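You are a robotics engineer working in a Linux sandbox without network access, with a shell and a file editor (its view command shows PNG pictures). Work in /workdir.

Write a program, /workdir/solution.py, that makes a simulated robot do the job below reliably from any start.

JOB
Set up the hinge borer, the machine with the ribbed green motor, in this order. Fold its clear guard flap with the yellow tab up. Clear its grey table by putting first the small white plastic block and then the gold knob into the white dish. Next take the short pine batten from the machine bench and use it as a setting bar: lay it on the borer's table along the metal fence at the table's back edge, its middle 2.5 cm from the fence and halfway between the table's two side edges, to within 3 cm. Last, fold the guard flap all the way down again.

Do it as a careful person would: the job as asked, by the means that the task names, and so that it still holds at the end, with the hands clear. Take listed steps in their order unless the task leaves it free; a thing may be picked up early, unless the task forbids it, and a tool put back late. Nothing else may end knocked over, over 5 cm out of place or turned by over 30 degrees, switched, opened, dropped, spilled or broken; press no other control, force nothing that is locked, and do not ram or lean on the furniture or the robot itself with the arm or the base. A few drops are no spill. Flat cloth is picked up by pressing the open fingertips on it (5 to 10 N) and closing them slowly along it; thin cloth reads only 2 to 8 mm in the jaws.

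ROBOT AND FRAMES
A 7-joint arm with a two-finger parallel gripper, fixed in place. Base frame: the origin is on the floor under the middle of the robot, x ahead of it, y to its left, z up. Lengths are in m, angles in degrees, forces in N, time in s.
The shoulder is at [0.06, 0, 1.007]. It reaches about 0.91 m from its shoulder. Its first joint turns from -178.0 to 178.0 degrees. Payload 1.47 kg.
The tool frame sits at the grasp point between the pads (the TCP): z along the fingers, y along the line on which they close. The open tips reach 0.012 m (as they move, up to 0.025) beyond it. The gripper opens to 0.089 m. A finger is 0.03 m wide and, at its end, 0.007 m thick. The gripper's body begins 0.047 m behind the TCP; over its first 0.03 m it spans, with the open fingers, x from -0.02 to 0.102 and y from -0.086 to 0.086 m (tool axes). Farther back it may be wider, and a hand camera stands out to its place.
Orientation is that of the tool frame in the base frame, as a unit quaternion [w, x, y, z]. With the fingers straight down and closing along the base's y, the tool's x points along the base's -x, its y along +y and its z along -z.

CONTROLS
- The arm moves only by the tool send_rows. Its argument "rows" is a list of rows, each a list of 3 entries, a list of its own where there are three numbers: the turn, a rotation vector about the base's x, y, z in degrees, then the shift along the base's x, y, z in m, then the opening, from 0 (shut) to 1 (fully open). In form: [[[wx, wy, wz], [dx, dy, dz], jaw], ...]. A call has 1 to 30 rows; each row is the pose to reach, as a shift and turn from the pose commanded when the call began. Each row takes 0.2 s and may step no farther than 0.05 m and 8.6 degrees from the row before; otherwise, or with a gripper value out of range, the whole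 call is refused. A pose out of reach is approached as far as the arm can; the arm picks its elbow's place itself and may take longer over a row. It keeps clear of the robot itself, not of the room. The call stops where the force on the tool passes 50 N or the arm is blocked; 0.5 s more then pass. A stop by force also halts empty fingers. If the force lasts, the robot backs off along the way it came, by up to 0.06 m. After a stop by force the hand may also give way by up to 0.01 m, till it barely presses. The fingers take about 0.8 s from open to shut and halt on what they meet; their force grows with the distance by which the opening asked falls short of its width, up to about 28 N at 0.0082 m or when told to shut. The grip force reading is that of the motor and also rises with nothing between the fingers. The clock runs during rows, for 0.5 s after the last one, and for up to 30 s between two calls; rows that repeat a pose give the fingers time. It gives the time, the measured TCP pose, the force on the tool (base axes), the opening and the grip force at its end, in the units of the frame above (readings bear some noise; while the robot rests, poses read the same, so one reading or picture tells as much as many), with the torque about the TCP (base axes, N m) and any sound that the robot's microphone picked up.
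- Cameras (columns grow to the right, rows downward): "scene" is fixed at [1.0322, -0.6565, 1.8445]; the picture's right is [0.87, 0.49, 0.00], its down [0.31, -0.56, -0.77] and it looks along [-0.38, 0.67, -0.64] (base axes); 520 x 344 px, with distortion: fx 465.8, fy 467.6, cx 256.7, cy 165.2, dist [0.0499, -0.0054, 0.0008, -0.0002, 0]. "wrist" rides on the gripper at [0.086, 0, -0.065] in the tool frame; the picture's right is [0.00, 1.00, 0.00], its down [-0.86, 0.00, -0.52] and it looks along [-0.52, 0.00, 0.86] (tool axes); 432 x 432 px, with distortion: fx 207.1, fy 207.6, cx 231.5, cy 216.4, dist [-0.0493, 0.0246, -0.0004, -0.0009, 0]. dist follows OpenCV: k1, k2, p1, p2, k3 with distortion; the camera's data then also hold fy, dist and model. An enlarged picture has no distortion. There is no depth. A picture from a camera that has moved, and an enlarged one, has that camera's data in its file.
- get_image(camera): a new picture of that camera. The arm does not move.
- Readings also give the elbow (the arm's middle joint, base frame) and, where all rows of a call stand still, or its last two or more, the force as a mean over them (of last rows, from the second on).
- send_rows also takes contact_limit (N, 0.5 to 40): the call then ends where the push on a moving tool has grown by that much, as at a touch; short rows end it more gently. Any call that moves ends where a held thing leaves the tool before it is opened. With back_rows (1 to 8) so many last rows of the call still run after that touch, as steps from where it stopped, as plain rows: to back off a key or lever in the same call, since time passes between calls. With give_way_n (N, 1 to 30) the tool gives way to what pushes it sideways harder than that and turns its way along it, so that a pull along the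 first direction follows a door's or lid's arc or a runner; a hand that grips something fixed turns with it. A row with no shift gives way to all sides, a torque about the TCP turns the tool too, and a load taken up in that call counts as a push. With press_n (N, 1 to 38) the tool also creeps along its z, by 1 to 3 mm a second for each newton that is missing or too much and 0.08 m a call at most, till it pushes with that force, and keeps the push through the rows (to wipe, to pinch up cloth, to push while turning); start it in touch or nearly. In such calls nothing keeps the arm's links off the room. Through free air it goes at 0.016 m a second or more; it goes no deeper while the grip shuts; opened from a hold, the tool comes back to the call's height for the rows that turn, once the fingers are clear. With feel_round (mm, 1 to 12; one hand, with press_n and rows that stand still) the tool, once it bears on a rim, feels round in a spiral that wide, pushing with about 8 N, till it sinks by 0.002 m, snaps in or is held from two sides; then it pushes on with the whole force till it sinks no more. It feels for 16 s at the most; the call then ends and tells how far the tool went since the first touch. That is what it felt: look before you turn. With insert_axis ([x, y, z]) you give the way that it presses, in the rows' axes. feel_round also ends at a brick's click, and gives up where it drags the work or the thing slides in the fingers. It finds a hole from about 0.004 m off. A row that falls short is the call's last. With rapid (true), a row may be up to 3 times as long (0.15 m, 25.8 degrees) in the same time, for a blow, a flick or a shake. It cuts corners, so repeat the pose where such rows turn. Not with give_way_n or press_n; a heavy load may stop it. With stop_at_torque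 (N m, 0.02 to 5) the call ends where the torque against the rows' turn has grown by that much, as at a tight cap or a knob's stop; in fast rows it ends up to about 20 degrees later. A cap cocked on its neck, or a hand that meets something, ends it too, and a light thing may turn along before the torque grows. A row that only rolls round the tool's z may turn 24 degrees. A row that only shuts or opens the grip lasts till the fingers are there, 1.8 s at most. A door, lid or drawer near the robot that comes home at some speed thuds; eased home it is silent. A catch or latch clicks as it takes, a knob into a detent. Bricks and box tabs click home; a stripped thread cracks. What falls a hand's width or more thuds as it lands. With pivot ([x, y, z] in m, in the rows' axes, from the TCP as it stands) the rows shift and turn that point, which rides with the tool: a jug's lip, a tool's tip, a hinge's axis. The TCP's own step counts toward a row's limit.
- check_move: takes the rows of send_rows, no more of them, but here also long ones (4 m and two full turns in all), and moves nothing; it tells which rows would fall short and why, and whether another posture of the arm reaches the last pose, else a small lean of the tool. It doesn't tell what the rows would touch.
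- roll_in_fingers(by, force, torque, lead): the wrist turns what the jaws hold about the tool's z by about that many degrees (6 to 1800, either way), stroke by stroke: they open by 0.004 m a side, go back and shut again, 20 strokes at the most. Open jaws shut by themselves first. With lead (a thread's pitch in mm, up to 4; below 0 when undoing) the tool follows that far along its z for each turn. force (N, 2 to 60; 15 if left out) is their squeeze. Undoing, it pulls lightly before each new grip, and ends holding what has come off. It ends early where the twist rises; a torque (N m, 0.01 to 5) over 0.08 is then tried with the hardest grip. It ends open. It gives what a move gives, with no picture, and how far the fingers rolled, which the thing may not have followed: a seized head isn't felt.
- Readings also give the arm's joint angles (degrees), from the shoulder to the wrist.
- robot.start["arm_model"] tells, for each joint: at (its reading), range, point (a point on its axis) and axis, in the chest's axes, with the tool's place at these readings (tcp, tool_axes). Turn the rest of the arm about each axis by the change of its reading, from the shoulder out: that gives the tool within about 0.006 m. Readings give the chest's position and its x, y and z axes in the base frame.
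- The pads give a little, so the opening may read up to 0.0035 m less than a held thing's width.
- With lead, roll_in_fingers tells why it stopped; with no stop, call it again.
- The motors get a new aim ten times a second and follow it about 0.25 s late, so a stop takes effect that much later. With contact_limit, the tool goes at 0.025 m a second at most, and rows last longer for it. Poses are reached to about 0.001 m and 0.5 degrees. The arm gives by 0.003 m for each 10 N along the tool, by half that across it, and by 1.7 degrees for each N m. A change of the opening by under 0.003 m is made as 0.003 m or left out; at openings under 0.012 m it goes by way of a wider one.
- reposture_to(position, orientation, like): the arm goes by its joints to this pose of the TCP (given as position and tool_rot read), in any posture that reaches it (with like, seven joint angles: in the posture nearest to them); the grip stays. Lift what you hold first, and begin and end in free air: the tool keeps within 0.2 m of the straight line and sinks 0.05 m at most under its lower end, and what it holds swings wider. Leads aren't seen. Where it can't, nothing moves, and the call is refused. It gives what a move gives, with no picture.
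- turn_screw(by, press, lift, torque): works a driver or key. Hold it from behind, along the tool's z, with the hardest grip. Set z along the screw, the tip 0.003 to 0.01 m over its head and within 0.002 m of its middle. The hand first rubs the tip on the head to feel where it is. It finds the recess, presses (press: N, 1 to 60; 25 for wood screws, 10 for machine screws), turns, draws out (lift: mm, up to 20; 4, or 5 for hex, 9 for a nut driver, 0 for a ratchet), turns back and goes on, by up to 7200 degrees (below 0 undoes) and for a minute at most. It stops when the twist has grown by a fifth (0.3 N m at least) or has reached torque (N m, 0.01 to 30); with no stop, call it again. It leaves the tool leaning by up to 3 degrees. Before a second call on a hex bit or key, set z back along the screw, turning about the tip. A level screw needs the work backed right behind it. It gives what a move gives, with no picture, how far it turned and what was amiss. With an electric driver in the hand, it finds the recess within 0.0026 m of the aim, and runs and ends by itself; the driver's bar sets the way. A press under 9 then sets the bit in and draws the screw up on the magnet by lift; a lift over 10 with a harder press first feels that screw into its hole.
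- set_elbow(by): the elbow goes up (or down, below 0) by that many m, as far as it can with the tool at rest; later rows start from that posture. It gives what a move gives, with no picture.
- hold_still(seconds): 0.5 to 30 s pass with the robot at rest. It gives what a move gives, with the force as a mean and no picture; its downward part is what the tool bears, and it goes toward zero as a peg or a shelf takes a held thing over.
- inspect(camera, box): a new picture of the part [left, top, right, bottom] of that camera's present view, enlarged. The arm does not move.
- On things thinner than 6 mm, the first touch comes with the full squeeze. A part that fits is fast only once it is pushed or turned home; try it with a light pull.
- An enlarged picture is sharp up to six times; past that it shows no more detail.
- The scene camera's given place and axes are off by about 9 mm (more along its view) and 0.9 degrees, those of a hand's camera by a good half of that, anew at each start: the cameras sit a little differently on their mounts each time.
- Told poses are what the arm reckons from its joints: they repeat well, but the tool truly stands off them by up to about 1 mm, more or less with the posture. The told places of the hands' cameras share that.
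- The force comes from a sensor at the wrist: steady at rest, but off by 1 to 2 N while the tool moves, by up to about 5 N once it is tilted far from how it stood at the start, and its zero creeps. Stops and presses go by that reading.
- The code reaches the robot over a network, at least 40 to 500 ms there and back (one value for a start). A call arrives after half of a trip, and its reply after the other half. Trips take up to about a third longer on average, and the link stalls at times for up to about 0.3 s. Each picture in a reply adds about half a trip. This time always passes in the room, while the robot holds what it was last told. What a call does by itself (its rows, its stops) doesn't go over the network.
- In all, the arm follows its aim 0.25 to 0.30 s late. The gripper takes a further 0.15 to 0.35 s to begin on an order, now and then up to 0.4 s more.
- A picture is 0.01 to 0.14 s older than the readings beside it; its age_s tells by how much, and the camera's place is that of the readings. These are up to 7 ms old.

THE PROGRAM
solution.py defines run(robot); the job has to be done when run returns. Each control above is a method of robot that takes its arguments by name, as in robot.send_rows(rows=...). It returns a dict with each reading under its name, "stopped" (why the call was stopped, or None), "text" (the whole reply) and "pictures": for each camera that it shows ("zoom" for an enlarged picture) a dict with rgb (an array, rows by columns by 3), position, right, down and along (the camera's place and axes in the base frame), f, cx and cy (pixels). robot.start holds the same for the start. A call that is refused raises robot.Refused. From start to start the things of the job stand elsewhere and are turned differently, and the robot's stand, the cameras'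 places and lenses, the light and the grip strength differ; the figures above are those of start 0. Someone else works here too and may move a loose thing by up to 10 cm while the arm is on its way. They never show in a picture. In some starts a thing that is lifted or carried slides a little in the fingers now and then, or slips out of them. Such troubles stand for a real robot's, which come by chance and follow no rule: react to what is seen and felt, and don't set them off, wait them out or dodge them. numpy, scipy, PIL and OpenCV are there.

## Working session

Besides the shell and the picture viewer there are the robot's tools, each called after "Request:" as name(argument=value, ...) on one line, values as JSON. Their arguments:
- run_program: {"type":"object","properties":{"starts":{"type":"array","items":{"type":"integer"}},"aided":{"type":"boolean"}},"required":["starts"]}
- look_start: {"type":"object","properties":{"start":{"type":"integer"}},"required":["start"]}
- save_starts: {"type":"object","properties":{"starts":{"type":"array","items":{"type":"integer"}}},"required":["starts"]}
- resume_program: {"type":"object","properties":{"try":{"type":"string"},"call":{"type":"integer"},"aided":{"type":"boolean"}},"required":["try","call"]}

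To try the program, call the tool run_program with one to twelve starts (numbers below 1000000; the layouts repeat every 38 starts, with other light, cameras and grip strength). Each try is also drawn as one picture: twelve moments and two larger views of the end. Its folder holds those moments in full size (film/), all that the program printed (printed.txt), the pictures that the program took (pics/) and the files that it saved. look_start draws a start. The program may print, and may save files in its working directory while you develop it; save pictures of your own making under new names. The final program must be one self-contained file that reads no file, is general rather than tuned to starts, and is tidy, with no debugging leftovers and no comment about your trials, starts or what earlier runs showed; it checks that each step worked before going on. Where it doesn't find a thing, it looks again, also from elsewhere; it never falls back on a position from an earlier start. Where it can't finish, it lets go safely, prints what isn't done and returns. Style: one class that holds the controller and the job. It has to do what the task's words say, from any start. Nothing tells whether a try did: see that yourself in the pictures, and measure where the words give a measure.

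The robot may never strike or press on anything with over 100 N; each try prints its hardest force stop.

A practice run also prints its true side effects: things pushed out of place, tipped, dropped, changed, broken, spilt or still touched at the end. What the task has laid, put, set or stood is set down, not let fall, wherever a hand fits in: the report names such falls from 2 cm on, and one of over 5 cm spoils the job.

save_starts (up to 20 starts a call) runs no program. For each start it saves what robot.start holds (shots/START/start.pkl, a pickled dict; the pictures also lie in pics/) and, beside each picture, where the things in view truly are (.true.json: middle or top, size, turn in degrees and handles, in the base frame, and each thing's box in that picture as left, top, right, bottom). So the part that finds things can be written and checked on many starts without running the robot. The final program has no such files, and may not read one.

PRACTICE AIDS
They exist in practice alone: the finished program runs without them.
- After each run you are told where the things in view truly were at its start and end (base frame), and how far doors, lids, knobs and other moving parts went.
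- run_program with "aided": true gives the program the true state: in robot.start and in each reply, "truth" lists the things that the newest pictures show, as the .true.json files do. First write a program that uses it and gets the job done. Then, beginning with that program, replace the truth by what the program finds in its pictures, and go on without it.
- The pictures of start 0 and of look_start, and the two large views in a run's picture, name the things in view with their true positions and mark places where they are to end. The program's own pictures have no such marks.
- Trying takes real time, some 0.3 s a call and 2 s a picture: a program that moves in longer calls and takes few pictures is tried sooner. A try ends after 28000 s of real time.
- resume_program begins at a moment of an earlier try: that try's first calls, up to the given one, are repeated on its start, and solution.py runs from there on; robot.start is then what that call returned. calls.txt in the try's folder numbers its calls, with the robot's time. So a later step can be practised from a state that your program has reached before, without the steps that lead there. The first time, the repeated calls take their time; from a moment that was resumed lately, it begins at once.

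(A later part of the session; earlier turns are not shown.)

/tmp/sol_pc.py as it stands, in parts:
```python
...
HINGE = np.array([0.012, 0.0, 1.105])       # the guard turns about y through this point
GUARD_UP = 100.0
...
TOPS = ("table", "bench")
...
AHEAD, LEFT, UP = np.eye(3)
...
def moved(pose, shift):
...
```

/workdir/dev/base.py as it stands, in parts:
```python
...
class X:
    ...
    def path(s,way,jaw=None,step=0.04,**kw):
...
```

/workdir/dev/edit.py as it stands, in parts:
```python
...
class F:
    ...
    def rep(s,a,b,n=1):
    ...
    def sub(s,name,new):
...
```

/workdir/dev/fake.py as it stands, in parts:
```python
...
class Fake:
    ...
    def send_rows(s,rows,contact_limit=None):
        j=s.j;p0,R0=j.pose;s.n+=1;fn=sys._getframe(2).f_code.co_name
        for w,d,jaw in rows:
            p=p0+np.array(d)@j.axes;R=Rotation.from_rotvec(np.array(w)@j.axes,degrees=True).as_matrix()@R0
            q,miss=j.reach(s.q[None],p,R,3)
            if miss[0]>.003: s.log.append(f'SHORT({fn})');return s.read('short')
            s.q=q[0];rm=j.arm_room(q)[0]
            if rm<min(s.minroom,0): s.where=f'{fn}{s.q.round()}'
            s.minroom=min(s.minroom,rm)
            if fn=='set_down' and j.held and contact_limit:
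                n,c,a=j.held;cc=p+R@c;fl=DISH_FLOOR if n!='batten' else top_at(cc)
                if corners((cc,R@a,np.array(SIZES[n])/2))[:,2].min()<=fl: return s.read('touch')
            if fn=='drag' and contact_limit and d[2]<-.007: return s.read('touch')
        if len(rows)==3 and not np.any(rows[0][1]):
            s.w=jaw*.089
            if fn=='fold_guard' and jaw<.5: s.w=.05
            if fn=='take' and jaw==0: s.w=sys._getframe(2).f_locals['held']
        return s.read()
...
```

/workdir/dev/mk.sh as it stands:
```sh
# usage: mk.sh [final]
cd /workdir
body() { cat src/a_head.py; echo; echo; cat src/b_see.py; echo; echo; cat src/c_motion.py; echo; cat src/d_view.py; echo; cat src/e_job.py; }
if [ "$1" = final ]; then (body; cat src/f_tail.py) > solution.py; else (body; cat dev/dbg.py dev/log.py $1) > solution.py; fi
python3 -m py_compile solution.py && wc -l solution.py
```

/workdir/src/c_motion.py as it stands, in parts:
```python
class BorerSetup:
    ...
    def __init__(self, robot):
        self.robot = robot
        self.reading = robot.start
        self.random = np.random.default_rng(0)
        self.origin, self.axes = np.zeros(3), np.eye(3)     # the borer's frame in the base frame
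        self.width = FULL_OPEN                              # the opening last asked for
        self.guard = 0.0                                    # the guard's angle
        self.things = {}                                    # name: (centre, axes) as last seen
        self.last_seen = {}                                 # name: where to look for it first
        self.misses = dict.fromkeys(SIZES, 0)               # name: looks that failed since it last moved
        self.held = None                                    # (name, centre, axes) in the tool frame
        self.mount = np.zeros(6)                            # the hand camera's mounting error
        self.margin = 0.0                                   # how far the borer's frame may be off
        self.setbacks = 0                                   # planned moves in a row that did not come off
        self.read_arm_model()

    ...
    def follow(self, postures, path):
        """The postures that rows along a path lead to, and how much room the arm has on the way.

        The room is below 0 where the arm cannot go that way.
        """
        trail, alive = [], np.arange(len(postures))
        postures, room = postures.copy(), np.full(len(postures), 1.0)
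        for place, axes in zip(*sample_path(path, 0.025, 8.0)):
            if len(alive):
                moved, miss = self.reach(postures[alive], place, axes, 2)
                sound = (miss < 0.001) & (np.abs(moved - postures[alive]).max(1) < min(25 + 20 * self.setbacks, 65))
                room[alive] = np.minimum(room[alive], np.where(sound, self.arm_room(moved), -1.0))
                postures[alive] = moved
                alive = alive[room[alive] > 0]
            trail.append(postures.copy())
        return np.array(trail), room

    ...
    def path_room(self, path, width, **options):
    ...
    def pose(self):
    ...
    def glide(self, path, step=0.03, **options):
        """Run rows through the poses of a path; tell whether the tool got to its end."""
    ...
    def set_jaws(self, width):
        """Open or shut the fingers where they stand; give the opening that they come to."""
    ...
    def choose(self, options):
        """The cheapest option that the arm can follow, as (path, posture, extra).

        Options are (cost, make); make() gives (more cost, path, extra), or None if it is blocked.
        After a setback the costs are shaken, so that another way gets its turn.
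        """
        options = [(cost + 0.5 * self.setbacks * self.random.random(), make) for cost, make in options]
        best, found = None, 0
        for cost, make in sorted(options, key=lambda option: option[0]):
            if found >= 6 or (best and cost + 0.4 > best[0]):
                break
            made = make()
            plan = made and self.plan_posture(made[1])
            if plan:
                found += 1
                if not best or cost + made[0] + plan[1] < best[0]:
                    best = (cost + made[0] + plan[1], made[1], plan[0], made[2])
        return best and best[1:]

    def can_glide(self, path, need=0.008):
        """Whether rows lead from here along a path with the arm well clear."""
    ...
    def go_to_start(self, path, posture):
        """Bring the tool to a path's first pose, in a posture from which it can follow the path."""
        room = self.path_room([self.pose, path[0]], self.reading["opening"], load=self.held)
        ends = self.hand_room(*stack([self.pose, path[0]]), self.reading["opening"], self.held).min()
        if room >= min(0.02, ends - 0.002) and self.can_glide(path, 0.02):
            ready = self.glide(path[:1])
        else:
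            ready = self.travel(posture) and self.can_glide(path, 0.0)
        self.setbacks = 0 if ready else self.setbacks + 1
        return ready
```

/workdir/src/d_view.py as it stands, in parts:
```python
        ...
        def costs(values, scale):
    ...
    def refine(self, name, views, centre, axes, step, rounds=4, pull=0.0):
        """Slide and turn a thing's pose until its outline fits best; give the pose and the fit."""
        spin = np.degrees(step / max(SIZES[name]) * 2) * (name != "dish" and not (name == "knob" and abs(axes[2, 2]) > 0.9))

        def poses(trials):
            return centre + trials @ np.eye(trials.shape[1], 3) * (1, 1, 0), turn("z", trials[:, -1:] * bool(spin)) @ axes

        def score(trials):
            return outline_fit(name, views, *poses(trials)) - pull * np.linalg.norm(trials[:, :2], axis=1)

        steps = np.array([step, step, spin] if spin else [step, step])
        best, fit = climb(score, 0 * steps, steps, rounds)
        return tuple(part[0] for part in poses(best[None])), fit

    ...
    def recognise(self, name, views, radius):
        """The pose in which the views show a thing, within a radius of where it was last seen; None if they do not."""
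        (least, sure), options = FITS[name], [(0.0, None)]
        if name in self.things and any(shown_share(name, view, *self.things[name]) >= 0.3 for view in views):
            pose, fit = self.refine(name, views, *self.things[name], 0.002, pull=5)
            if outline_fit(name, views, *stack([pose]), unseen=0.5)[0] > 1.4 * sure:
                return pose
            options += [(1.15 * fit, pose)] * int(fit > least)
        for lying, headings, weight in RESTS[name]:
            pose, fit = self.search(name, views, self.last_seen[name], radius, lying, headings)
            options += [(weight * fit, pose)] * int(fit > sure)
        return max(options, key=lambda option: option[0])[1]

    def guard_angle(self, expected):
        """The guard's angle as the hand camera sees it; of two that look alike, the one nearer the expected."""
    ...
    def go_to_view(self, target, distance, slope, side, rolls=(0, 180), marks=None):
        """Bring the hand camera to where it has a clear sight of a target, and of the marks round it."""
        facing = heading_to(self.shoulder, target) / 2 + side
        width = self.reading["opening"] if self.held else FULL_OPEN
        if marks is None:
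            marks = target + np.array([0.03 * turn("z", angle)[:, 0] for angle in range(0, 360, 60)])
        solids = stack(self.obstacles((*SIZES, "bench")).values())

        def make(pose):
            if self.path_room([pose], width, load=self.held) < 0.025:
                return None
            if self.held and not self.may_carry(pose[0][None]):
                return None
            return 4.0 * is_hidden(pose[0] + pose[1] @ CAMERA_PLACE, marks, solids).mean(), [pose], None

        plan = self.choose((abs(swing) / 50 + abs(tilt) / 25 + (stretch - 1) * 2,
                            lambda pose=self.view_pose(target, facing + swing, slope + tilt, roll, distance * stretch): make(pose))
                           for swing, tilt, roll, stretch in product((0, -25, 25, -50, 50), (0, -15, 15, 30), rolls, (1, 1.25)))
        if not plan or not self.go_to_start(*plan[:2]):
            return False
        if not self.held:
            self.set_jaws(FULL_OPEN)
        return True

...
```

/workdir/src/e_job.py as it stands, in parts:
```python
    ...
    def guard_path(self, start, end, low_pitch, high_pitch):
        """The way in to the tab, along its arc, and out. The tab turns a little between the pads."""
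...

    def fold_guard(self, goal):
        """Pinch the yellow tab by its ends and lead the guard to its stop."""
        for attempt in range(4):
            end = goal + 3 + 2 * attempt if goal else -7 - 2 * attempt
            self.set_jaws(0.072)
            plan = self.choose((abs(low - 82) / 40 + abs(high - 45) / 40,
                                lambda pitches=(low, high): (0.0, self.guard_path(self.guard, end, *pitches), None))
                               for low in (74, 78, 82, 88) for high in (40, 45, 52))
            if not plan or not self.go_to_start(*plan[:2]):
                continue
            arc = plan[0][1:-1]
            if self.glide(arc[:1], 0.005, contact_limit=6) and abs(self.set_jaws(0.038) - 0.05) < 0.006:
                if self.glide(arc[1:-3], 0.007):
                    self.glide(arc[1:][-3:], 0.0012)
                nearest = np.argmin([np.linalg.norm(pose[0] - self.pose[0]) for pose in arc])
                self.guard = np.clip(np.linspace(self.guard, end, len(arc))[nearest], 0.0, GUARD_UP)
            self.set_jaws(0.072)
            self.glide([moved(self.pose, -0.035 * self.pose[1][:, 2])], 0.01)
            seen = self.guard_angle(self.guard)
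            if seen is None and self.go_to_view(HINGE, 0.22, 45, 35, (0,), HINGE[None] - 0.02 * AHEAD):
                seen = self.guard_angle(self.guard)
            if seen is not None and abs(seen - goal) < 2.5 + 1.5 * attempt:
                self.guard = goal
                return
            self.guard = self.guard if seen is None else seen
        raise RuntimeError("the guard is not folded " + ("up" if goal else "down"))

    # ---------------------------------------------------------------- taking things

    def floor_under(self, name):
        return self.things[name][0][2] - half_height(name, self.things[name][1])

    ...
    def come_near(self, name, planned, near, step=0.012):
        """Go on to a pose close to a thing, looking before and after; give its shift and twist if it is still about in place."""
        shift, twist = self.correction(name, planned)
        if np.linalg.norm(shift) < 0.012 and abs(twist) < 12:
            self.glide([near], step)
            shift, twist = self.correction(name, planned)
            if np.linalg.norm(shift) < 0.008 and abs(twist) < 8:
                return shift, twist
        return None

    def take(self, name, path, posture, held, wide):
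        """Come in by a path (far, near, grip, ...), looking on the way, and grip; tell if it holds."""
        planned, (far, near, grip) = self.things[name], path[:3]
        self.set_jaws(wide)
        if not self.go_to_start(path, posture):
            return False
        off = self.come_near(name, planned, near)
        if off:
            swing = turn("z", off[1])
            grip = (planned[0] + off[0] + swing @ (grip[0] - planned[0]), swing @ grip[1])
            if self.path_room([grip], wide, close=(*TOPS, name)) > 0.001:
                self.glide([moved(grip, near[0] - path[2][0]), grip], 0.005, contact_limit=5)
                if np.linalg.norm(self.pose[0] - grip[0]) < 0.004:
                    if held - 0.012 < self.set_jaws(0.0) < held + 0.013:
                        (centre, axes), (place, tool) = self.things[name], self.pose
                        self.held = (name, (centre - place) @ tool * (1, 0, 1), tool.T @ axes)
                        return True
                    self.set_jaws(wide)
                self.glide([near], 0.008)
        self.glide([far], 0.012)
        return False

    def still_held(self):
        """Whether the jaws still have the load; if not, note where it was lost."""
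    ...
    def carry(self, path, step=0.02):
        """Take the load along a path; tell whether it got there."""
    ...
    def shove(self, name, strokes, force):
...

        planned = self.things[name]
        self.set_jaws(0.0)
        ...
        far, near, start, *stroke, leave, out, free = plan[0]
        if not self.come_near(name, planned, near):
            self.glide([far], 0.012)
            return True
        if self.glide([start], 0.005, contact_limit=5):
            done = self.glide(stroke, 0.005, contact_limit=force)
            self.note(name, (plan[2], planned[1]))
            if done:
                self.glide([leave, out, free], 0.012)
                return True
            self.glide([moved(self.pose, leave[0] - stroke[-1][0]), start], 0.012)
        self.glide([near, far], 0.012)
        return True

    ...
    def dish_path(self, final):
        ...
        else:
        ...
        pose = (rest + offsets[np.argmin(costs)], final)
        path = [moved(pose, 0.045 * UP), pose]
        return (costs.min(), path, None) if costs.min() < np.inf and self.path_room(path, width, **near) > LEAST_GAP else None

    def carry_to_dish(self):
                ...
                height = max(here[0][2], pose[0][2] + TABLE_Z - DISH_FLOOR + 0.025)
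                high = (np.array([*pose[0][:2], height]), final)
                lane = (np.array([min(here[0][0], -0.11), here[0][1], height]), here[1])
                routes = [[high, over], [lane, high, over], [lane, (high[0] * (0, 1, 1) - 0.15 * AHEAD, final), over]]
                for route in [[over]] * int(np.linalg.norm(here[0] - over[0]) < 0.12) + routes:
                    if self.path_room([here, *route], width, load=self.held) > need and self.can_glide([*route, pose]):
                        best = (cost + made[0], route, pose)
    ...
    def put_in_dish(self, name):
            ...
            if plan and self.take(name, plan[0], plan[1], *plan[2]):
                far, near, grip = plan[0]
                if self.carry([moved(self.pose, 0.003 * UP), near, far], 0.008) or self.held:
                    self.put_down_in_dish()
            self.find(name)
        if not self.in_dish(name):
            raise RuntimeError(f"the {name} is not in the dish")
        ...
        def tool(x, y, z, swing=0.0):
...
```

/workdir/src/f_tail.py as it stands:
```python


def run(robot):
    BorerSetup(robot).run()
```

View /workdir/dev/t.png

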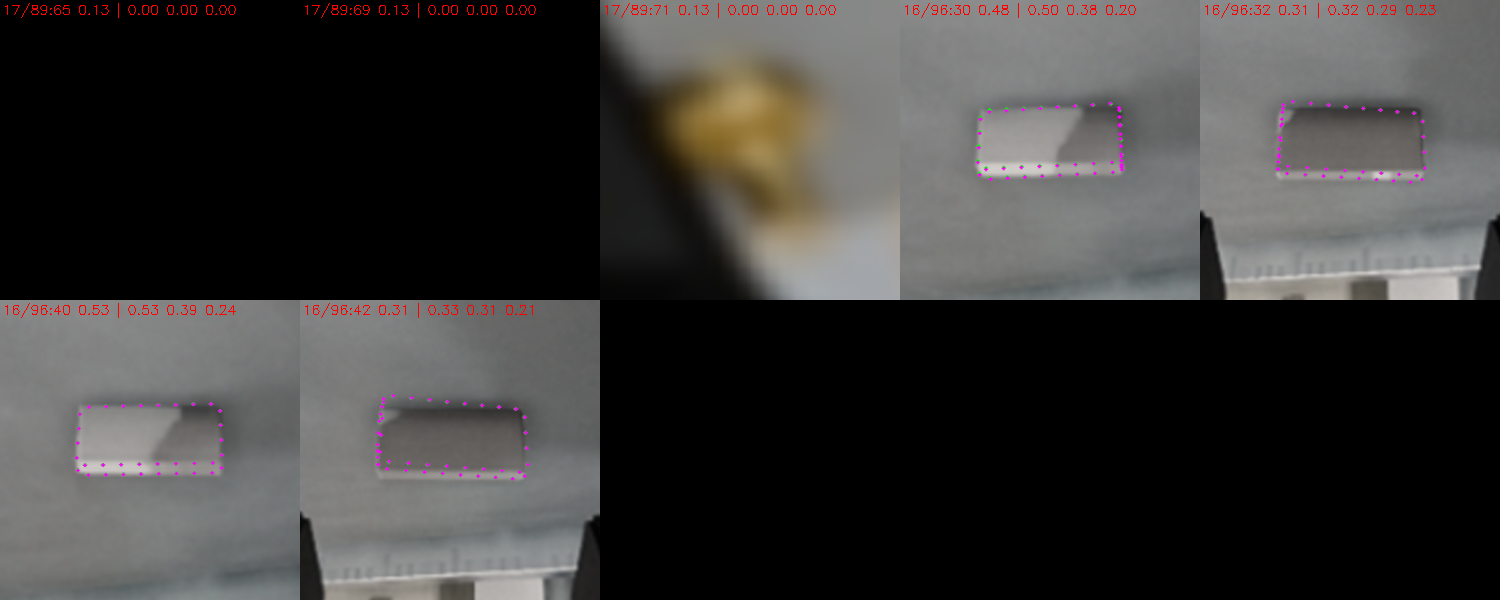

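```bash
cd /workdir; export OMP_NUM_THREADS=1 OPENBLAS_NUM_THREADS=1; python3 - <<'E'
import sys;sys.path.insert(0,'dev')
from edit import F
with F('src/c_motion.py') as f:
    f.rep('min(25 + 20 * self.setbacks, 65)','min(25 + 12 * self.setbacks, 65)')
    f.rep('0.5 * self.setbacks * self.random.random()','0.3 * min(self.setbacks, 5) * self.random.random()')
    f.rep('self.setbacks = 0 if ready else self.setbacks + 1','self.setbacks += not ready')
    f.rep('# planned moves in a row that did not come off','# plans that failed since the last grip or push')
with F('src/d_view.py') as f:
    f.rep('''        """Slide and turn a thing's pose until its outline fits best; give the pose and the fit."""''','''        """Slide and turn a thing's pose until its outline fits best; give the pose and the fit.

        `pull` is what each step away from the given pose costs.
        """''')
    f.rep('pull * np.linalg.norm(trials[:, :2], axis=1)','pull * np.linalg.norm(trials / steps * (1, 1, 2.5)[:len(steps)], axis=1)')
    f.rep('0.002, pull=5)','0.002, pull=0.01)')
with F('src/e_job.py') as f:
    f.sub('fold_guard','''
    def fold_guard(self, goal):
        """Pinch the yellow tab by its ends and lead the guard to its stop; each further pull goes a little beyond."""
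        pulls = 0
        for _ in range(8):
            end = goal + 3 + 2 * pulls if goal else -7 - 2 * pulls
            self.set_jaws(0.072)
            plan = self.choose((abs(low - 82) / 40 + abs(high - 45) / 40,
                                lambda pitches=(low, high): (0.0, self.guard_path(self.guard, end, *pitches), None))
                               for low in (74, 78, 82, 88) for high in (40, 45, 52))
            if not plan or not self.go_to_start(*plan[:2]):
                continue
            arc = plan[0][1:-1]
            if self.glide(arc[:1], 0.005, contact_limit=6) and abs(self.set_jaws(0.038) - 0.05) < 0.006:
                if self.glide(arc[1:-3], 0.007):
                    self.glide(arc[1:][-3:], 0.0012)
                nearest = np.argmin([np.linalg.norm(pose[0] - self.pose[0]) for pose in arc])
                self.guard = np.clip(np.linspace(self.guard, end, len(arc))[nearest], 0.0, GUARD_UP)
                pulls = min(pulls + 1, 3)
            self.set_jaws(0.072)
            self.glide([moved(self.pose, -0.035 * self.pose[1][:, 2])], 0.01)
            seen = self.guard_angle(self.guard)
            if seen is None and self.go_to_view(HINGE, 0.22, 45, 35, (0,), HINGE[None] - 0.02 * AHEAD):
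                seen = self.guard_angle(self.guard)
            if seen is not None and abs(seen - goal) < 1.0 + 1.5 * pulls:
                self.guard, self.setbacks = goal, 0
                return
            self.guard = self.guard if seen is None else seen
            self.setbacks += 1
        raise RuntimeError("the guard is not folded " + ("up" if goal else "down"))
''')
    f.rep('''            if not plan or not self.go_to_start(*plan[:2]):
                continue
            arc''','''            if not plan or not self.go_to_start(*plan[:2]):
                continue
            arc''')
    f.rep('''                        self.held = (name, (centre - place) @ tool * (1, 0, 1), tool.T @ axes)
''','''                        self.held, self.setbacks = (name, (centre - place) @ tool * (1, 0, 1), tool.T @ axes), 0
''')
    f.rep('''            if np.linalg.norm(shift) < 0.008 and abs(twist) < 8:
                return shift, twist
        return None
''','''            if np.linalg.norm(shift) < 0.008 and abs(twist) < 8:
                return shift, twist
        return None
''')
    f.rep('''        self.glide([far], 0.012)
        return False
''','''        self.glide([far], 0.012)
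        self.setbacks += 1
        return False
''')
    f.rep('''        if not self.come_near(name, planned, near):
            self.glide([far], 0.012)
            return True
''','''        self.setbacks += 1
        if not self.come_near(name, planned, near):
            self.glide([far], 0.012)
            return True
''')
    f.rep('''            if done:
                self.glide([leave''','''            if done:
                self.setbacks = 0
                self.glide([leave''')
    f.rep('''                high = (np.array([*pose[0][:2], height]), final)
                lane = (np.array([min(here[0][0], -0.11), here[0][1], height]), here[1])
                routes = [[high, over], [lane, high, over], [lane, (high[0] * (0, 1, 1) - 0.15 * AHEAD, final), over]]
''','''                lane = (np.array([min(here[0][0], -0.11), here[0][1], height]), here[1])
                routes = [[*start, (np.array([x, pose[0][1] + aside, height]), final), over]
                          for x, aside in ((pose[0][0], 0.07), (pose[0][0], 0.0), (-0.15, 0.0)) for start in ([], [lane])]
''')
    f.rep('path = [moved(pose, 0.045 * UP), pose]','path = [moved(pose, 0.038 * UP), pose]')
    f.rep('''                far, near, grip = plan[0]
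                if self.carry([moved(self.pose, 0.003 * UP), near, far], 0.008) or self.held:
''','''                far, near, grip = plan[0]
                low = moved(near, (grip[0] - near[0]) * UP + 0.036 * UP)
                roomy = self.path_room([moved(near, 0.02 * UP), low], self.reading["opening"], load=self.held) > 0.016
                if self.carry([moved(self.pose, 0.003 * UP), near, low if roomy else far], 0.008) or self.held:
''')
    f.rep('''        self.glide([near, far], 0.012)
        self.go_to_view(np.array([-0.05''','''        self.glide([near, far] if self.can_glide([near, far]) else [near], 0.012)
        self.go_to_view(np.array([-0.05''')
E
sed -i 's/pull=5/pull=.01/' dev/*.py; python3 dev/fake.py | awk '{s=$1" "$2" "$3" "$4; for(i=5;i<=NF;i++) if($i ~ /jointcarry|NOROUTE|NOVIEW|SHORT|DRAG|False|Stopped/) s=s" "substr($i,1,12); print s}' | paste -sd';'
```

```text
0 14s rep23 room20;1 23s rep40 room20 jointcarry;2 11s rep36 room15;3 11s rep21 room19;4 40s rep62 room10 jointcarry;5 16s rep24 room18;6 45s rep24 room22;7 30s rep33 room-20 jointcarry;8 13s rep27 room16;9 26s rep33 room6 SWEEPFalse DRAGTrue[0.0 jointcarry DRAGTrue[;10 26s rep46 room4 jointcarry;11 15s rep34 room21;12 16s rep40 room15;13 88s rep18 room14 DRAGTrue[-0. DRAGTrue[-0.;14 13s rep40 room12;15 10s rep34 room15;16 7s rep20 room22;17 9s rep31 room24;18 12s rep23 room22 DRAGTrue[-0.;19 27s rep46 room13;20 12s rep27 room13;21 11s rep18 room11;22 16s rep37 room13;23 17s rep20 room21;24 26s rep60 room4 jointcarry;25 12s rep37 room12 jointcarry;26 11s rep33 room-6;27 27s rep39 room15 jointcarry;28 10s rep23 room16;29 29s rep48 room3 jointcarry;30 16s rep41 room8;31 17s rep15 room20 DRAGTrue[;32 13s rep41 room-20;33 22s rep43 room-16 jointcarry;34 22s rep66 room3;35 14s rep24 room10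 jointcarry DRAGTrue[-0.;36 14s rep38 room9;37 13s rep38 room8
```

```bash
cd /workdir; export OMP_NUM_THREADS=1 OPENBLAS_NUM_THREADS=1; python3 - <<'E'
import sys;sys.path.insert(0,'dev')
from edit import F
with F('src/e_job.py') as f:
    f.rep('self.path_room([moved(near, 0.02 * UP), low], self.reading["opening"], load=self.held) > 0.016','self.path_room([near, low], self.reading["opening"], load=self.held, close=TOPS) > 0.016')
E
python3 dev/fake.py 7 32 33 26 | cut -c1-100
```

```text
7  30s rep33 room-20 put_down_in_dish[-93.  61.  13.  23. -19.  87.  37.] block[h-71/p12/r-0 w42/66 
32  13s rep41 room-20 put_down_in_dish[-62.  62. -15.  23.  15.  80.  90.] block[h84/p12/r0 w42/66 g
33  20s rep43 room-16 put_down_in_dish[ -5.  62. -45.  25.  39. 100. 111.] block[h-135/p0/r0 w42/66 
26  10s rep33 room-6 move_batten_to_table[ 105.   56. -130.  131.   39.   92.   51.] block[h-8/p0/r-
```

```bash
cd /workdir; sh dev/mk.sh
```

```text
1733 solution.py
```

Request:
run_program(starts=[97,98,99,100,101,102,103,104,105], aided=true)

```text
start 97: the program ran to its end; ended at 389 s after 167 calls; force stops 0; side effects: none; picture: runs/018_start97/film.png
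truly, at the start (base frame, m): hinge borer guard middle [0.478, 0.408, 1.071], turned to -0.0 degrees (shut 0.0, open 100.0); corner block middle [0.535, 0.25, 0.95], turned -158.0 degrees; trinket dish middle [0.718, -0.1, 0.892], turned -145.0 degrees; door knob middle [0.461, 0.42, 0.952], turned -89.0 degrees; pine batten middle [0.644, 0.104, 0.894], turned -135.0 degrees; hinge borer table top [0.472, 0.401, 0.94], turned -45.0 degrees; hinge borer spindle middle [0.527, 0.456, 1.058], turned to 0.0 degrees (shut 0.0, open 360.0); hinge borer head middle [0.584, 0.513, 1.193], slid to -0.0 (shut 0.0, open 0.075)
truly, at the end (base frame, m): hinge borer guard middle [0.478, 0.408, 1.071], turned to 0.1 degrees (shut 0.0, open 100.0); corner block middle [0.704, -0.098, 0.898], turned 171.0 degrees; trinket dish middle [0.716, -0.099, 0.892], turned -145.0 degrees; door knob middle [0.732, -0.099, 0.9], turned -85.0 degrees; pine batten middle [0.524, 0.451, 0.954], turned 134.0 degrees; hinge borer table top [0.472, 0.401, 0.94], turned -45.0 degrees; hinge borer spindle middle [0.527, 0.456, 1.058], turned to 0.0 degrees (shut 0.0, open 360.0); stay unit middle [0.155, 0.552, 0.927], turned 135.0 degrees; hinge borer head middle [0.584, 0.513, 1.193], slid to -0.0 (shut 0.0, open 0.075); spare bits drawer middle [0.392, 0.381, 0.75], slid to 0.0 (shut 0.0, open 0.338)
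truly, parts that move: hinge borer guard turns from 0 (shut) to 100 (open) degrees: -0 at the start, -0 to 100 on the way, 0.1 at the end; hinge borer spindle turns from 0 (shut) to 360 (open) degrees: 0 at the start, 0 to 0 on the way, 0 at the end; hinge borer head slides from 0 (shut) to 75 (open) mm: -0 at the start, -0 to -0 on the way, -0 at the end; hinge borer switch turns from 0 (shut) to 50 (open) degrees: -0 at the start, -0 to -0 on the way, -0 at the end; hinge borer feed lever turns from 0 (shut) to 50 (open) degrees: -0 at the start, -0 to -0 on the way, -0 at the end; pillar drill guard turns from 0 (shut) to 95 (open) degrees: 90 at the start, 90 to 90 on the way, 90 at the end; pillar drill quill slides from 0 (shut) to 70 (open) mm: -0 at the start, -0 to -0 on the way, -0 at the end; pillar drill switch turns from 0 (shut) to 50 (open) degrees: -0 at the start, -0 to -0 on the way, -0 at the end
q0.82 t389 n167 6:NOROUTE 6:NOVIEW 12:none-dish 23:guard99 28:none-dish 32:none-dish 34:none-dish 36:none-dish 36:none-dish 65:take-block-h-22/p12/r0-True 79:ERR-knob6 83:take-knob-h-60/p44/r180-True 104:take-batten-h90/p10/r90-True 110:push_batten 126:NOROUTE 126:NOVIEW 161:guard0

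start 98: the program ran to its end; ended at 382 s after 179 calls; force stops 0; side effects: none; picture: runs/018_start98/film.png
truly, at the start (base frame, m): hinge borer guard middle [0.627, 0.0, 1.071], turned to -0.0 degrees (shut 0.0, open 100.0); corner block middle [0.587, -0.047, 0.95], turned -118.0 degrees; trinket dish middle [0.439, -0.489, 0.892], turned 108.0 degrees; door knob middle [0.681, 0.033, 0.952], turned 32.0 degrees; pine batten middle [0.724, -0.365, 0.894], turned 180.0 degrees; hinge borer table top [0.618, 0.0, 0.94], turned -90.0 degrees
truly, at the end (base frame, m): hinge borer guard middle [0.626, 0.0, 1.071], turned to 0.1 degrees (shut 0.0, open 100.0); corner block middle [0.445, -0.48, 0.898], turned 49.0 degrees; trinket dish middle [0.438, -0.49, 0.892], turned 108.0 degrees; door knob middle [0.427, -0.504, 0.9], turned -41.0 degrees; pine batten middle [0.69, 0.001, 0.954], turned -90.0 degrees; hinge borer table top [0.618, 0.0, 0.94], turned -90.0 degrees; stay unit middle [0.462, 0.35, 0.927], turned 90.0 degrees; hinge borer head middle [0.776, 0.0, 1.193], slid to -0.0 (shut 0.0, open 0.075); spare bits drawer middle [0.546, 0.042, 0.75], slid to 0.0 (shut 0.0, open 0.338)
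truly, parts that move: hinge borer guard turns from 0 (shut) to 100 (open) degrees: -0 at the start, -0 to 100 on the way, 0.1 at the end; hinge borer switch turns from 0 (shut) to 50 (open) degrees: -0 at the start, -0 to -0 on the way, -0 at the end; pillar drill guard turns from 0 (shut) to 95 (open) degrees: 90 at the start, 90 to 90 on the way, 90 at the end; pillar drill quill slides from 0 (shut) to 70 (open) mm: -0 at the start, -0 to -0 on the way, -0 at the end; pillar drill switch turns from 0 (shut) to 50 (open) degrees: -0 at the start, -0 to -0 on the way, -0 at the end; edge tape drawer slides from 0 (shut) to 338 (open) mm: 0 at the start, 0 to 0 on the way, 0 at the end; hinge borer head slides from 0 (shut) to 75 (open) mm: -0 at the start, -0 to -0 on the way, -0 at the end; pillar drill spindle turns from 0 (shut) to 360 (open) degrees: 0 at the start, 0 to 0 on the way, 0 at the end
q0.86 t382 n179 20:guard100 29:take-block-h61/p35/r180-True 36:LOST 40:none-block 43:none-block 45:none-block 47:none-block 47:none-block 72:take-block-h102/p35/r180-True 80:sweep_out 107:take-knob-h-30/p12/r180-True 126:take-batten-h0/p40/r0-True 133:push_batten 173:guard0

start 99: the program ran to its end; ended at 327 s after 131 calls; force stops 0; side effects: none; picture: runs/018_start99/film.png
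truly, at the start (base frame, m): hinge borer guard middle [0.584, -0.372, 1.071], turned to -0.0 degrees (shut 0.0, open 100.0); corner block middle [0.546, -0.423, 0.95], turned 162.0 degrees; trinket dish middle [0.106, -0.608, 0.892], turned 176.0 degrees; door knob middle [0.653, -0.406, 0.952], turned -94.0 degrees; pine batten middle [0.351, -0.634, 0.894], turned 135.0 degrees; hinge borer table top [0.578, -0.366, 0.94], turned -135.0 degrees; hinge borer switch middle [0.524, -0.602, 1.004], turned to -0.0 degrees (shut 0.0, open 50.0); hinge borer head middle [0.69, -0.478, 1.193], slid to -0.0 (shut 0.0, open 0.075)
truly, at the end (base frame, m): hinge borer guard middle [0.563, -0.351, 1.113], turned to 100.0 degrees (shut 0.0, open 100.0); corner block middle [0.105, -0.613, 0.892], turned 96.0 degrees; trinket dish middle [0.105, -0.607, 0.892], turned 176.0 degrees; door knob middle [0.653, -0.406, 0.952], turned -94.0 degrees; pine batten middle [0.351, -0.634, 0.894], turned 135.0 degrees; hinge borer table top [0.578, -0.366, 0.94], turned -135.0 degrees; hinge borer spindle middle [0.633, -0.421, 1.058], turned to 0.0 degrees (shut 0.0, open 360.0); hinge borer head middle [0.69, -0.478, 1.193], slid to -0.0 (shut 0.0, open 0.075); hinge borer switch middle [0.524, -0.602, 1.004], turned to -0.0 degrees (shut 0.0, open 50.0); hinge borer feed lever middle [0.548, -0.567, 1.509], turned to -0.0 degrees (shut 0.0, open 50.0)
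truly, parts that move: hinge borer guard turns from 0 (shut) to 100 (open) degrees: -0 at the start, -0 to 100 on the way, 100 at the end; hinge borer switch turns from 0 (shut) to 50 (open) degrees: -0 at the start, -0 to -0 on the way, -0 at the end; hinge borer head slides from 0 (shut) to 75 (open) mm: -0 at the start, -0 to -0 on the way, -0 at the end; pillar drill guard turns from 0 (shut) to 95 (open) degrees: 90 at the start, 90 to 90 on the way, 90 at the end; pillar drill spindle turns from 0 (shut) to 360 (open) degrees: 0 at the start, 0 to 0 on the way, 0 at the end; edge tape drawer slides from 0 (shut) to 338 (open) mm: 0 at the start, 0 to 0 on the way, 0 at the end; hinge borer spindle turns from 0 (shut) to 360 (open) degrees: 0 at the start, 0 to 0 on the way, 0 at the end; hinge borer feed lever turns from 0 (shut) to 50 (open) degrees: -0 at the start, -0 to -0 on the way, -0 at the end
56 reposture_to REFUSED it found no way there; nothing moved
57 reposture_to REFUSED it found no way there; nothing moved
Stopped, because the block is not found. Not done: put the block into the dish, put the knob into the dish, lay the batten along the fence, check the dish, fold the guard down.
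q0.84 t326 n131 17:guard99 30:take-block-h26/p44/r180-False 46:ERR-block7 48:ERR-block9 50:take-block-h29/p44/r180-True 53:ERR-dish18 70:none-block 73:none-block 76:none-block 78:none-block 80:none-block 80:none-block 92:none-block 95:none-block 99:none-block 101:none-block 103:none-block 103:none-block 114:none-block 117:none-block 121:none-block 123:none-block 125:none-block 125:none-block

start 100: the program ran to its end; ended at 290 s after 142 calls; force stops 0; side effects: none; picture: runs/018_start100/film.png
truly, at the start (base frame, m): hinge borer guard middle [0.527, 0.0, 1.071], turned to -0.0 degrees (shut 0.0, open 100.0); corner block middle [0.515, -0.016, 0.95], turned -83.0 degrees; trinket dish middle [0.341, -0.387, 0.892], turned -178.0 degrees; door knob middle [0.579, 0.101, 0.952], turned 154.0 degrees; pine batten middle [0.638, -0.377, 0.894], turned -180.0 degrees; hinge borer table top [0.518, 0.0, 0.94], turned -90.0 degrees
truly, at the end (base frame, m): hinge borer guard middle [0.527, 0.0, 1.071], turned to -0.0 degrees (shut 0.0, open 100.0); corner block middle [0.333, -0.393, 0.898], turned -144.0 degrees; trinket dish middle [0.342, -0.386, 0.892], turned -178.0 degrees; door knob middle [0.351, -0.376, 0.9], turned 23.0 degrees; pine batten middle [0.59, 0.0, 0.954], turned -90.0 degrees; hinge borer table top [0.518, 0.0, 0.94], turned -90.0 degrees; stay unit middle [0.374, 0.35, 0.927], turned 90.0 degrees; hinge borer head middle [0.676, 0.0, 1.193], slid to -0.0 (shut 0.0, open 0.075); spare bits drawer middle [0.446, 0.042, 0.75], slid to 0.0 (shut 0.0, open 0.338)
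truly, parts that move: hinge borer guard turns from 0 (shut) to 100 (open) degrees: -0 at the start, -0 to 100 on the way, -0 at the end; pillar drill spindle turns from 0 (shut) to 360 (open) degrees: 0 at the start, 0 to 0 on the way, 0 at the end; hinge borer switch turns from 0 (shut) to 50 (open) degrees: -0 at the start, -0 to -0 on the way, -0 at the end; edge tape drawer slides from 0 (shut) to 338 (open) mm: 0 at the start, 0 to 0 on the way, 0 at the end; hinge borer head slides from 0 (shut) to 75 (open) mm: -0 at the start, -0 to -0 on the way, -0 at the end; spare bits drawer slides from 0 (shut) to 338 (open) mm: 0 at the start, 0 to 0 on the way, 0 at the end; hinge borer spindle turns from 0 (shut) to 360 (open) degrees: 0 at the start, 0 to 0 on the way, 0 at the end
q0.86 t290 n142 28:guard98 41:take-block-h-69/p66/r-0-True 60:take-knob-h-15/p55/r0-True 85:take-batten-h0/p40/r0-True 92:push_batten 137:guard0

start 101: the program ran to its end; ended at 291 s after 145 calls; force stops 0; side effects: none; picture: runs/018_start101/film.png
truly, at the start (base frame, m): hinge borer guard middle [0.577, -0.05, 1.071], turned to -0.0 degrees (shut 0.0, open 100.0); corner block middle [0.55, -0.203, 0.95], turned -2.0 degrees; trinket dish middle [0.387, -0.521, 0.892], turned 62.0 degrees; door knob middle [0.635, 0.092, 0.952], turned 87.0 degrees; pine batten middle [0.569, -0.402, 0.894], turned -180.0 degrees; hinge borer table top [0.568, -0.05, 0.94], turned -90.0 degrees; hinge borer spindle middle [0.645, -0.05, 1.058], turned to 0.0 degrees (shut 0.0, open 360.0); hinge borer head middle [0.726, -0.05, 1.193], slid to -0.0 (shut 0.0, open 0.075)
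truly, at the end (base frame, m): hinge borer guard middle [0.577, -0.05, 1.071], turned to -0.0 degrees (shut 0.0, open 100.0); corner block middle [0.39, -0.528, 0.898], turned -33.0 degrees; trinket dish middle [0.382, -0.521, 0.892], turned 66.0 degrees; door knob middle [0.364, -0.516, 0.9], turned 70.0 degrees; pine batten middle [0.641, -0.049, 0.954], turned 90.0 degrees; hinge borer table top [0.568, -0.05, 0.94], turned -90.0 degrees; hinge borer spindle middle [0.645, -0.05, 1.058], turned to 0.0 degrees (shut 0.0, open 360.0); hinge borer head middle [0.726, -0.05, 1.193], slid to -0.0 (shut 0.0, open 0.075); spare bits drawer middle [0.496, -0.007, 0.75], slid to 0.0 (shut 0.0, open 0.338); stay unit middle [0.45, 0.329, 0.927], turned 90.0 degrees
truly, parts that move: hinge borer guard turns from 0 (shut) to 100 (open) degrees: -0 at the start, -0 to 100 on the way, -0 at the end; hinge borer spindle turns from 0 (shut) to 360 (open) degrees: 0 at the start, 0 to 0 on the way, 0 at the end; hinge borer head slides from 0 (shut) to 75 (open) mm: -0 at the start, -0 to -0 on the way, -0 at the end; hinge borer feed lever turns from 0 (shut) to 50 (open) degrees: -0 at the start, -0 to -0 on the way, -0 at the end; pillar drill switch turns from 0 (shut) to 50 (open) degrees: -0 at the start, -0 to -0 on the way, -0 at the end; pillar drill guard turns from 0 (shut) to 95 (open) degrees: 90 at the start, 90 to 90 on the way, 90 at the end; pillar drill quill slides from 0 (shut) to 70 (open) mm: -0 at the start, -0 to -0 on the way, -0 at the end; hinge borer switch turns from 0 (shut) to 50 (open) degrees: -0 at the start, -0 to -0 on the way, -0 at the end
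120 reposture_to REFUSED it found no way there; nothing moved
121 reposture_to REFUSED it found no way there; nothing moved
124 reposture_to REFUSED it found no way there; nothing moved
125 reposture_to REFUSED it found no way there; nothing moved
126 reposture_to REFUSED it found no way there; nothing moved
q0.90 t291 n145 32:guard98 41:take-block-h-3/p12/r-0-True 60:take-knob-h0/p12/r0-True 80:take-batten-h0/p0/r-0-True 90:push_batten 136:guard0

start 102: the program ran to its end; ended at 427 s after 180 calls; force stops 0; side effects: none; picture: runs/018_start102/film.png
truly, at the start (base frame, m): hinge borer guard middle [0.577, 0.0, 1.071], turned to -0.0 degrees (shut 0.0, open 100.0); corner block middle [0.576, -0.209, 0.95], turned 172.0 degrees; trinket dish middle [0.414, -0.513, 0.892], turned 49.0 degrees; door knob middle [0.551, 0.068, 0.952], turned 103.0 degrees; pine batten middle [0.58, -0.366, 0.894], turned -180.0 degrees; hinge borer table top [0.567, 0.0, 0.94], turned -90.0 degrees; pillar drill guard middle [0.533, -0.63, 1.254], turned to 90.0 degrees (shut 0.0, open 95.0); pillar drill switch middle [0.547, -0.622, 1.374], turned to -0.0 degrees (shut 0.0, open 50.0); pillar drill spindle middle [0.62, -0.63, 1.217], turned to 0.0 degrees (shut 0.0, open 360.0); pillar drill quill middle [0.617, -0.63, 1.266], slid to -0.0 (shut 0.0, open 0.07); hinge borer switch middle [0.697, -0.205, 1.004], turned to -0.0 degrees (shut 0.0, open 50.0)
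truly, at the end (base frame, m): hinge borer guard middle [0.577, 0.0, 1.071], turned to 0.0 degrees (shut 0.0, open 100.0); corner block middle [0.408, -0.507, 0.898], turned 140.0 degrees; trinket dish middle [0.412, -0.513, 0.892], turned 50.0 degrees; door knob middle [0.425, -0.524, 0.9], turned 144.0 degrees; pine batten middle [0.638, -0.002, 0.954], turned 90.0 degrees; hinge borer table top [0.567, 0.0, 0.94], turned -90.0 degrees; hinge borer spindle middle [0.645, 0.0, 1.058], turned to 0.0 degrees (shut 0.0, open 360.0); stay unit middle [0.41, 0.35, 0.927], turned 90.0 degrees; hinge borer head middle [0.726, 0.0, 1.193], slid to -0.0 (shut 0.0, open 0.075); spare bits drawer middle [0.496, 0.043, 0.75], slid to 0.0 (shut 0.0, open 0.338)
truly, parts that move: hinge borer guard turns from 0 (shut) to 100 (open) degrees: -0 at the start, -0 to 100 on the way, 0 at the end; pillar drill guard turns from 0 (shut) to 95 (open) degrees: 90 at the start, 90 to 90 on the way, 90 at the end; pillar drill switch turns from 0 (shut) to 50 (open) degrees: -0 at the start, -0 to -0 on the way, -0 at the end; pillar drill spindle turns from 0 (shut) to 360 (open) degrees: 0 at the start, 0 to 0 on the way, 0 at the end; pillar drill quill slides from 0 (shut) to 70 (open) mm: -0 at the start, -0 to -0 on the way, -0 at the end; hinge borer switch turns from 0 (shut) to 50 (open) degrees: -0 at the start, -0 to -0 on the way, -0 at the end; edge tape drawer slides from 0 (shut) to 338 (open) mm: 0 at the start, 0 to 0 on the way, 0 at the end; hinge borer spindle turns from 0 (shut) to 360 (open) degrees: 0 at the start, 0 to 0 on the way, 0 at the end
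q0.81 t427 n180 16:none-block 28:guard99 32:none-block 34:none-block 36:none-block 39:none-block 39:none-block 56:none-block 59:none-block 61:none-block 63:none-block 67:none-block 67:none-block 86:take-block-h-8/p0/r0-True 105:take-knob-h-75/p35/r180-True 121:none-batten 122:take-batten-h-0/p0/r0-False 131:none-batten 133:take-batten-h0/p0/r0-True 142:push_batten 176:guard0

start 103: the program ran to its end; ended at 302 s after 119 calls; force stops 0; side effects: none; picture: runs/018_start103/film.png
truly, at the start (base frame, m): hinge borer guard middle [0.677, -0.05, 1.071], turned to -0.0 degrees (shut 0.0, open 100.0); corner block middle [0.589, -0.259, 0.95], turned -162.0 degrees; trinket dish middle [0.483, -0.54, 0.892], turned -78.0 degrees; door knob middle [0.615, 0.064, 0.952], turned -75.0 degrees; pine batten middle [0.733, -0.445, 0.894], turned -180.0 degrees; hinge borer table top [0.668, -0.05, 0.94], turned -90.0 degrees
truly, at the end (base frame, m): hinge borer guard middle [0.677, -0.05, 1.071], turned to -0.0 degrees (shut 0.0, open 100.0); corner block middle [0.475, -0.532, 0.898], turned 173.0 degrees; trinket dish middle [0.487, -0.534, 0.892], turned -73.0 degrees; door knob middle [0.502, -0.539, 0.9], turned -123.0 degrees; pine batten middle [0.742, -0.047, 0.954], turned 90.0 degrees; hinge borer table top [0.668, -0.05, 0.94], turned -90.0 degrees; stay unit middle [0.526, 0.3, 0.927], turned 90.0 degrees; hinge borer head middle [0.826, -0.05, 1.193], slid to -0.0 (shut 0.0, open 0.075); spare bits drawer middle [0.596, -0.007, 0.75], slid to 0.0 (shut 0.0, open 0.338)
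truly, parts that move: hinge borer guard turns from 0 (shut) to 100 (open) degrees: -0 at the start, -0 to 100 on the way, -0 at the end; pillar drill guard turns from 0 (shut) to 95 (open) degrees: 90 at the start, 90 to 90 on the way, 90 at the end; pillar drill quill slides from 0 (shut) to 70 (open) mm: -0 at the start, -0 to -0 on the way, -0 at the end; pillar drill switch turns from 0 (shut) to 50 (open) degrees: -0 at the start, -0 to -0 on the way, -0 at the end; hinge borer switch turns from 0 (shut) to 50 (open) degrees: -0 at the start, -0 to -0 on the way, -0 at the end; edge tape drawer slides from 0 (shut) to 338 (open) mm: 0 at the start, 0 to 0 on the way, 0 at the end; pillar drill spindle turns from 0 (shut) to 360 (open) degrees: 0 at the start, 0 to 0 on the way, 0 at the end; hinge borer feed lever turns from 0 (shut) to 50 (open) degrees: -0 at the start, -0 to -0 on the way, -0 at the end
9 reposture_to REFUSED it found no way there; nothing moved
10 reposture_to REFUSED it found no way there; nothing moved
11 reposture_to REFUSED it found no way there; nothing moved
q0.84 t302 n119 11:NOROUTE 11:NOVIEW 25:guard98 34:take-block-h17/p0/r-0-True 52:take-knob-h-120/p12/r180-True 70:take-batten-h-0/p28/r-0-True 81:push_batten 112:guard0

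start 104: the program ran to its end; ended at 246 s after 123 calls; force stops 0; side effects: none; picture: runs/018_start104/film.png
truly, at the start (base frame, m): hinge borer guard middle [0.478, -0.408, 1.071], turned to -0.0 degrees (shut 0.0, open 100.0); corner block middle [0.315, -0.426, 0.95], turned -12.0 degrees; trinket dish middle [0.03, -0.612, 0.892], turned -177.0 degrees; door knob middle [0.514, -0.245, 0.952], turned 101.0 degrees; pine batten middle [0.224, -0.631, 0.894], turned 135.0 degrees; hinge borer table top [0.472, -0.401, 0.94], turned -135.0 degrees; hinge borer spindle middle [0.527, -0.456, 1.058], turned to 0.0 degrees (shut 0.0, open 360.0)
truly, at the end (base frame, m): hinge borer guard middle [0.478, -0.408, 1.071], turned to 0.1 degrees (shut 0.0, open 100.0); corner block middle [0.035, -0.616, 0.898], turned -25.0 degrees; trinket dish middle [0.027, -0.612, 0.892], turned -177.0 degrees; door knob middle [0.01, -0.606, 0.9], turned 56.0 degrees; pine batten middle [0.525, -0.451, 0.954], turned -135.0 degrees; hinge borer table top [0.472, -0.401, 0.94], turned -135.0 degrees; hinge borer spindle middle [0.527, -0.456, 1.058], turned to 0.0 degrees (shut 0.0, open 360.0); stay unit middle [0.607, -0.041, 0.927], turned 45.0 degrees; hinge borer head middle [0.584, -0.513, 1.193], slid to -0.0 (shut 0.0, open 0.075); spare bits drawer middle [0.452, -0.321, 0.75], slid to 0.0 (shut 0.0, open 0.338)
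truly, parts that move: hinge borer guard turns from 0 (shut) to 100 (open) degrees: -0 at the start, -0 to 100 on the way, 0.1 at the end; hinge borer spindle turns from 0 (shut) to 360 (open) degrees: 0 at the start, 0 to 0 on the way, 0 at the end; pillar drill guard turns from 0 (shut) to 95 (open) degrees: 90 at the start, 90 to 90 on the way, 90 at the end; pillar drill spindle turns from 0 (shut) to 360 (open) degrees: 0 at the start, 0 to 0 on the way, 0 at the end; hinge borer switch turns from 0 (shut) to 50 (open) degrees: -0 at the start, -0 to -0 on the way, -0 at the end; pillar drill quill slides from 0 (shut) to 70 (open) mm: -0 at the start, -0 to -0 on the way, -0 at the end; pillar drill switch turns from 0 (shut) to 50 (open) degrees: -0 at the start, -0 to -0 on the way, -0 at the end; edge tape drawer slides from 0 (shut) to 338 (open) mm: 0 at the start, 0 to 0 on the way, 0 at the end
q0.84 t246 n123 10:NOROUTE 10:NOVIEW 25:guard100 34:take-block-h33/p0/r-0-True 52:take-knob-h-105/p0/r-0-True 69:take-batten-h33/p18/r-146-True 79:push_batten 110:guard4 117:guard1

start 105: the program ran to its end; ended at 306 s after 151 calls; force stops 0; side effects: none; picture: runs/018_start105/film.png
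truly, at the start (base frame, m): hinge borer guard middle [0.577, -0.05, 1.071], turned to -0.0 degrees (shut 0.0, open 100.0); corner block middle [0.582, -0.206, 0.95], turned -130.0 degrees; trinket dish middle [0.405, -0.639, 0.892], turned 166.0 degrees; door knob middle [0.626, 0.105, 0.952], turned -10.0 degrees; pine batten middle [0.666, -0.48, 0.894], turned -180.0 degrees; hinge borer table top [0.568, -0.05, 0.94], turned -90.0 degrees; hinge borer spindle middle [0.645, -0.05, 1.058], turned to 0.0 degrees (shut 0.0, open 360.0); hinge borer switch middle [0.697, -0.255, 1.004], turned to -0.0 degrees (shut 0.0, open 50.0); hinge borer head middle [0.726, -0.05, 1.193], slid to -0.0 (shut 0.0, open 0.075)
truly, at the end (base frame, m): hinge borer guard middle [0.577, -0.05, 1.071], turned to 0.0 degrees (shut 0.0, open 100.0); corner block middle [0.421, -0.639, 0.898], turned -176.0 degrees; trinket dish middle [0.404, -0.639, 0.892], turned 164.0 degrees; door knob middle [0.395, -0.652, 0.9], turned -17.0 degrees; pine batten middle [0.641, -0.05, 0.954], turned -90.0 degrees; hinge borer table top [0.568, -0.05, 0.94], turned -90.0 degrees; hinge borer spindle middle [0.645, -0.05, 1.058], turned to 0.0 degrees (shut 0.0, open 360.0); stay unit middle [0.421, 0.3, 0.927], turned 90.0 degrees; hinge borer head middle [0.726, -0.05, 1.193], slid to -0.0 (shut 0.0, open 0.075); spare bits drawer middle [0.496, -0.007, 0.75], slid to 0.0 (shut 0.0, open 0.338)
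truly, parts that move: hinge borer guard turns from 0 (shut) to 100 (open) degrees: -0 at the start, -0 to 100 on the way, 0 at the end; hinge borer spindle turns from 0 (shut) to 360 (open) degrees: 0 at the start, 0 to 0 on the way, 0 at the end; hinge borer switch turns from 0 (shut) to 50 (open) degrees: -0 at the start, -0 to -0 on the way, -0 at the end; hinge borer head slides from 0 (shut) to 75 (open) mm: -0 at the start, -0 to -0 on the way, -0 at the end; edge tape drawer slides from 0 (shut) to 338 (open) mm: 0 at the start, 0 to 0 on the way, 0 at the end; spare bits drawer slides from 0 (shut) to 338 (open) mm: 0 at the start, 0 to 0 on the way, 0 at the end
117 reposture_to REFUSED it found no way there; nothing moved
121 reposture_to REFUSED it found no way there; nothing moved
122 reposture_to REFUSED it found no way there; nothing moved
123 reposture_to REFUSED it found no way there; nothing moved
124 reposture_to REFUSED it found no way there; nothing moved
125 reposture_to REFUSED it found no way there; nothing moved
126 reposture_to REFUSED it found no way there; nothing moved
127 reposture_to REFUSED it found no way there; nothing moved
130 reposture_to REFUSED it found no way there; nothing moved
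131 reposture_to REFUSED it found no way there; nothing moved
132 reposture_to REFUSED it found no way there; nothing moved
134 reposture_to REFUSED it found no way there; nothing moved
135 reposture_to REFUSED it found no way there; nothing moved
136 reposture_to REFUSED it found no way there; nothing moved
137 reposture_to REFUSED it found no way there; nothing moved
138 reposture_to REFUSED it found no way there; nothing moved
q0.83 t306 n151 26:guard98 36:take-block-h-132/p0/r0-True 44:none-block 60:take-knob-h45/p0/r0-True 76:take-batten-h-1/p52/r0-True 82:push_batten 124:NOROUTE 134:NOROUTE 138:NOROUTE 146:guard1
```

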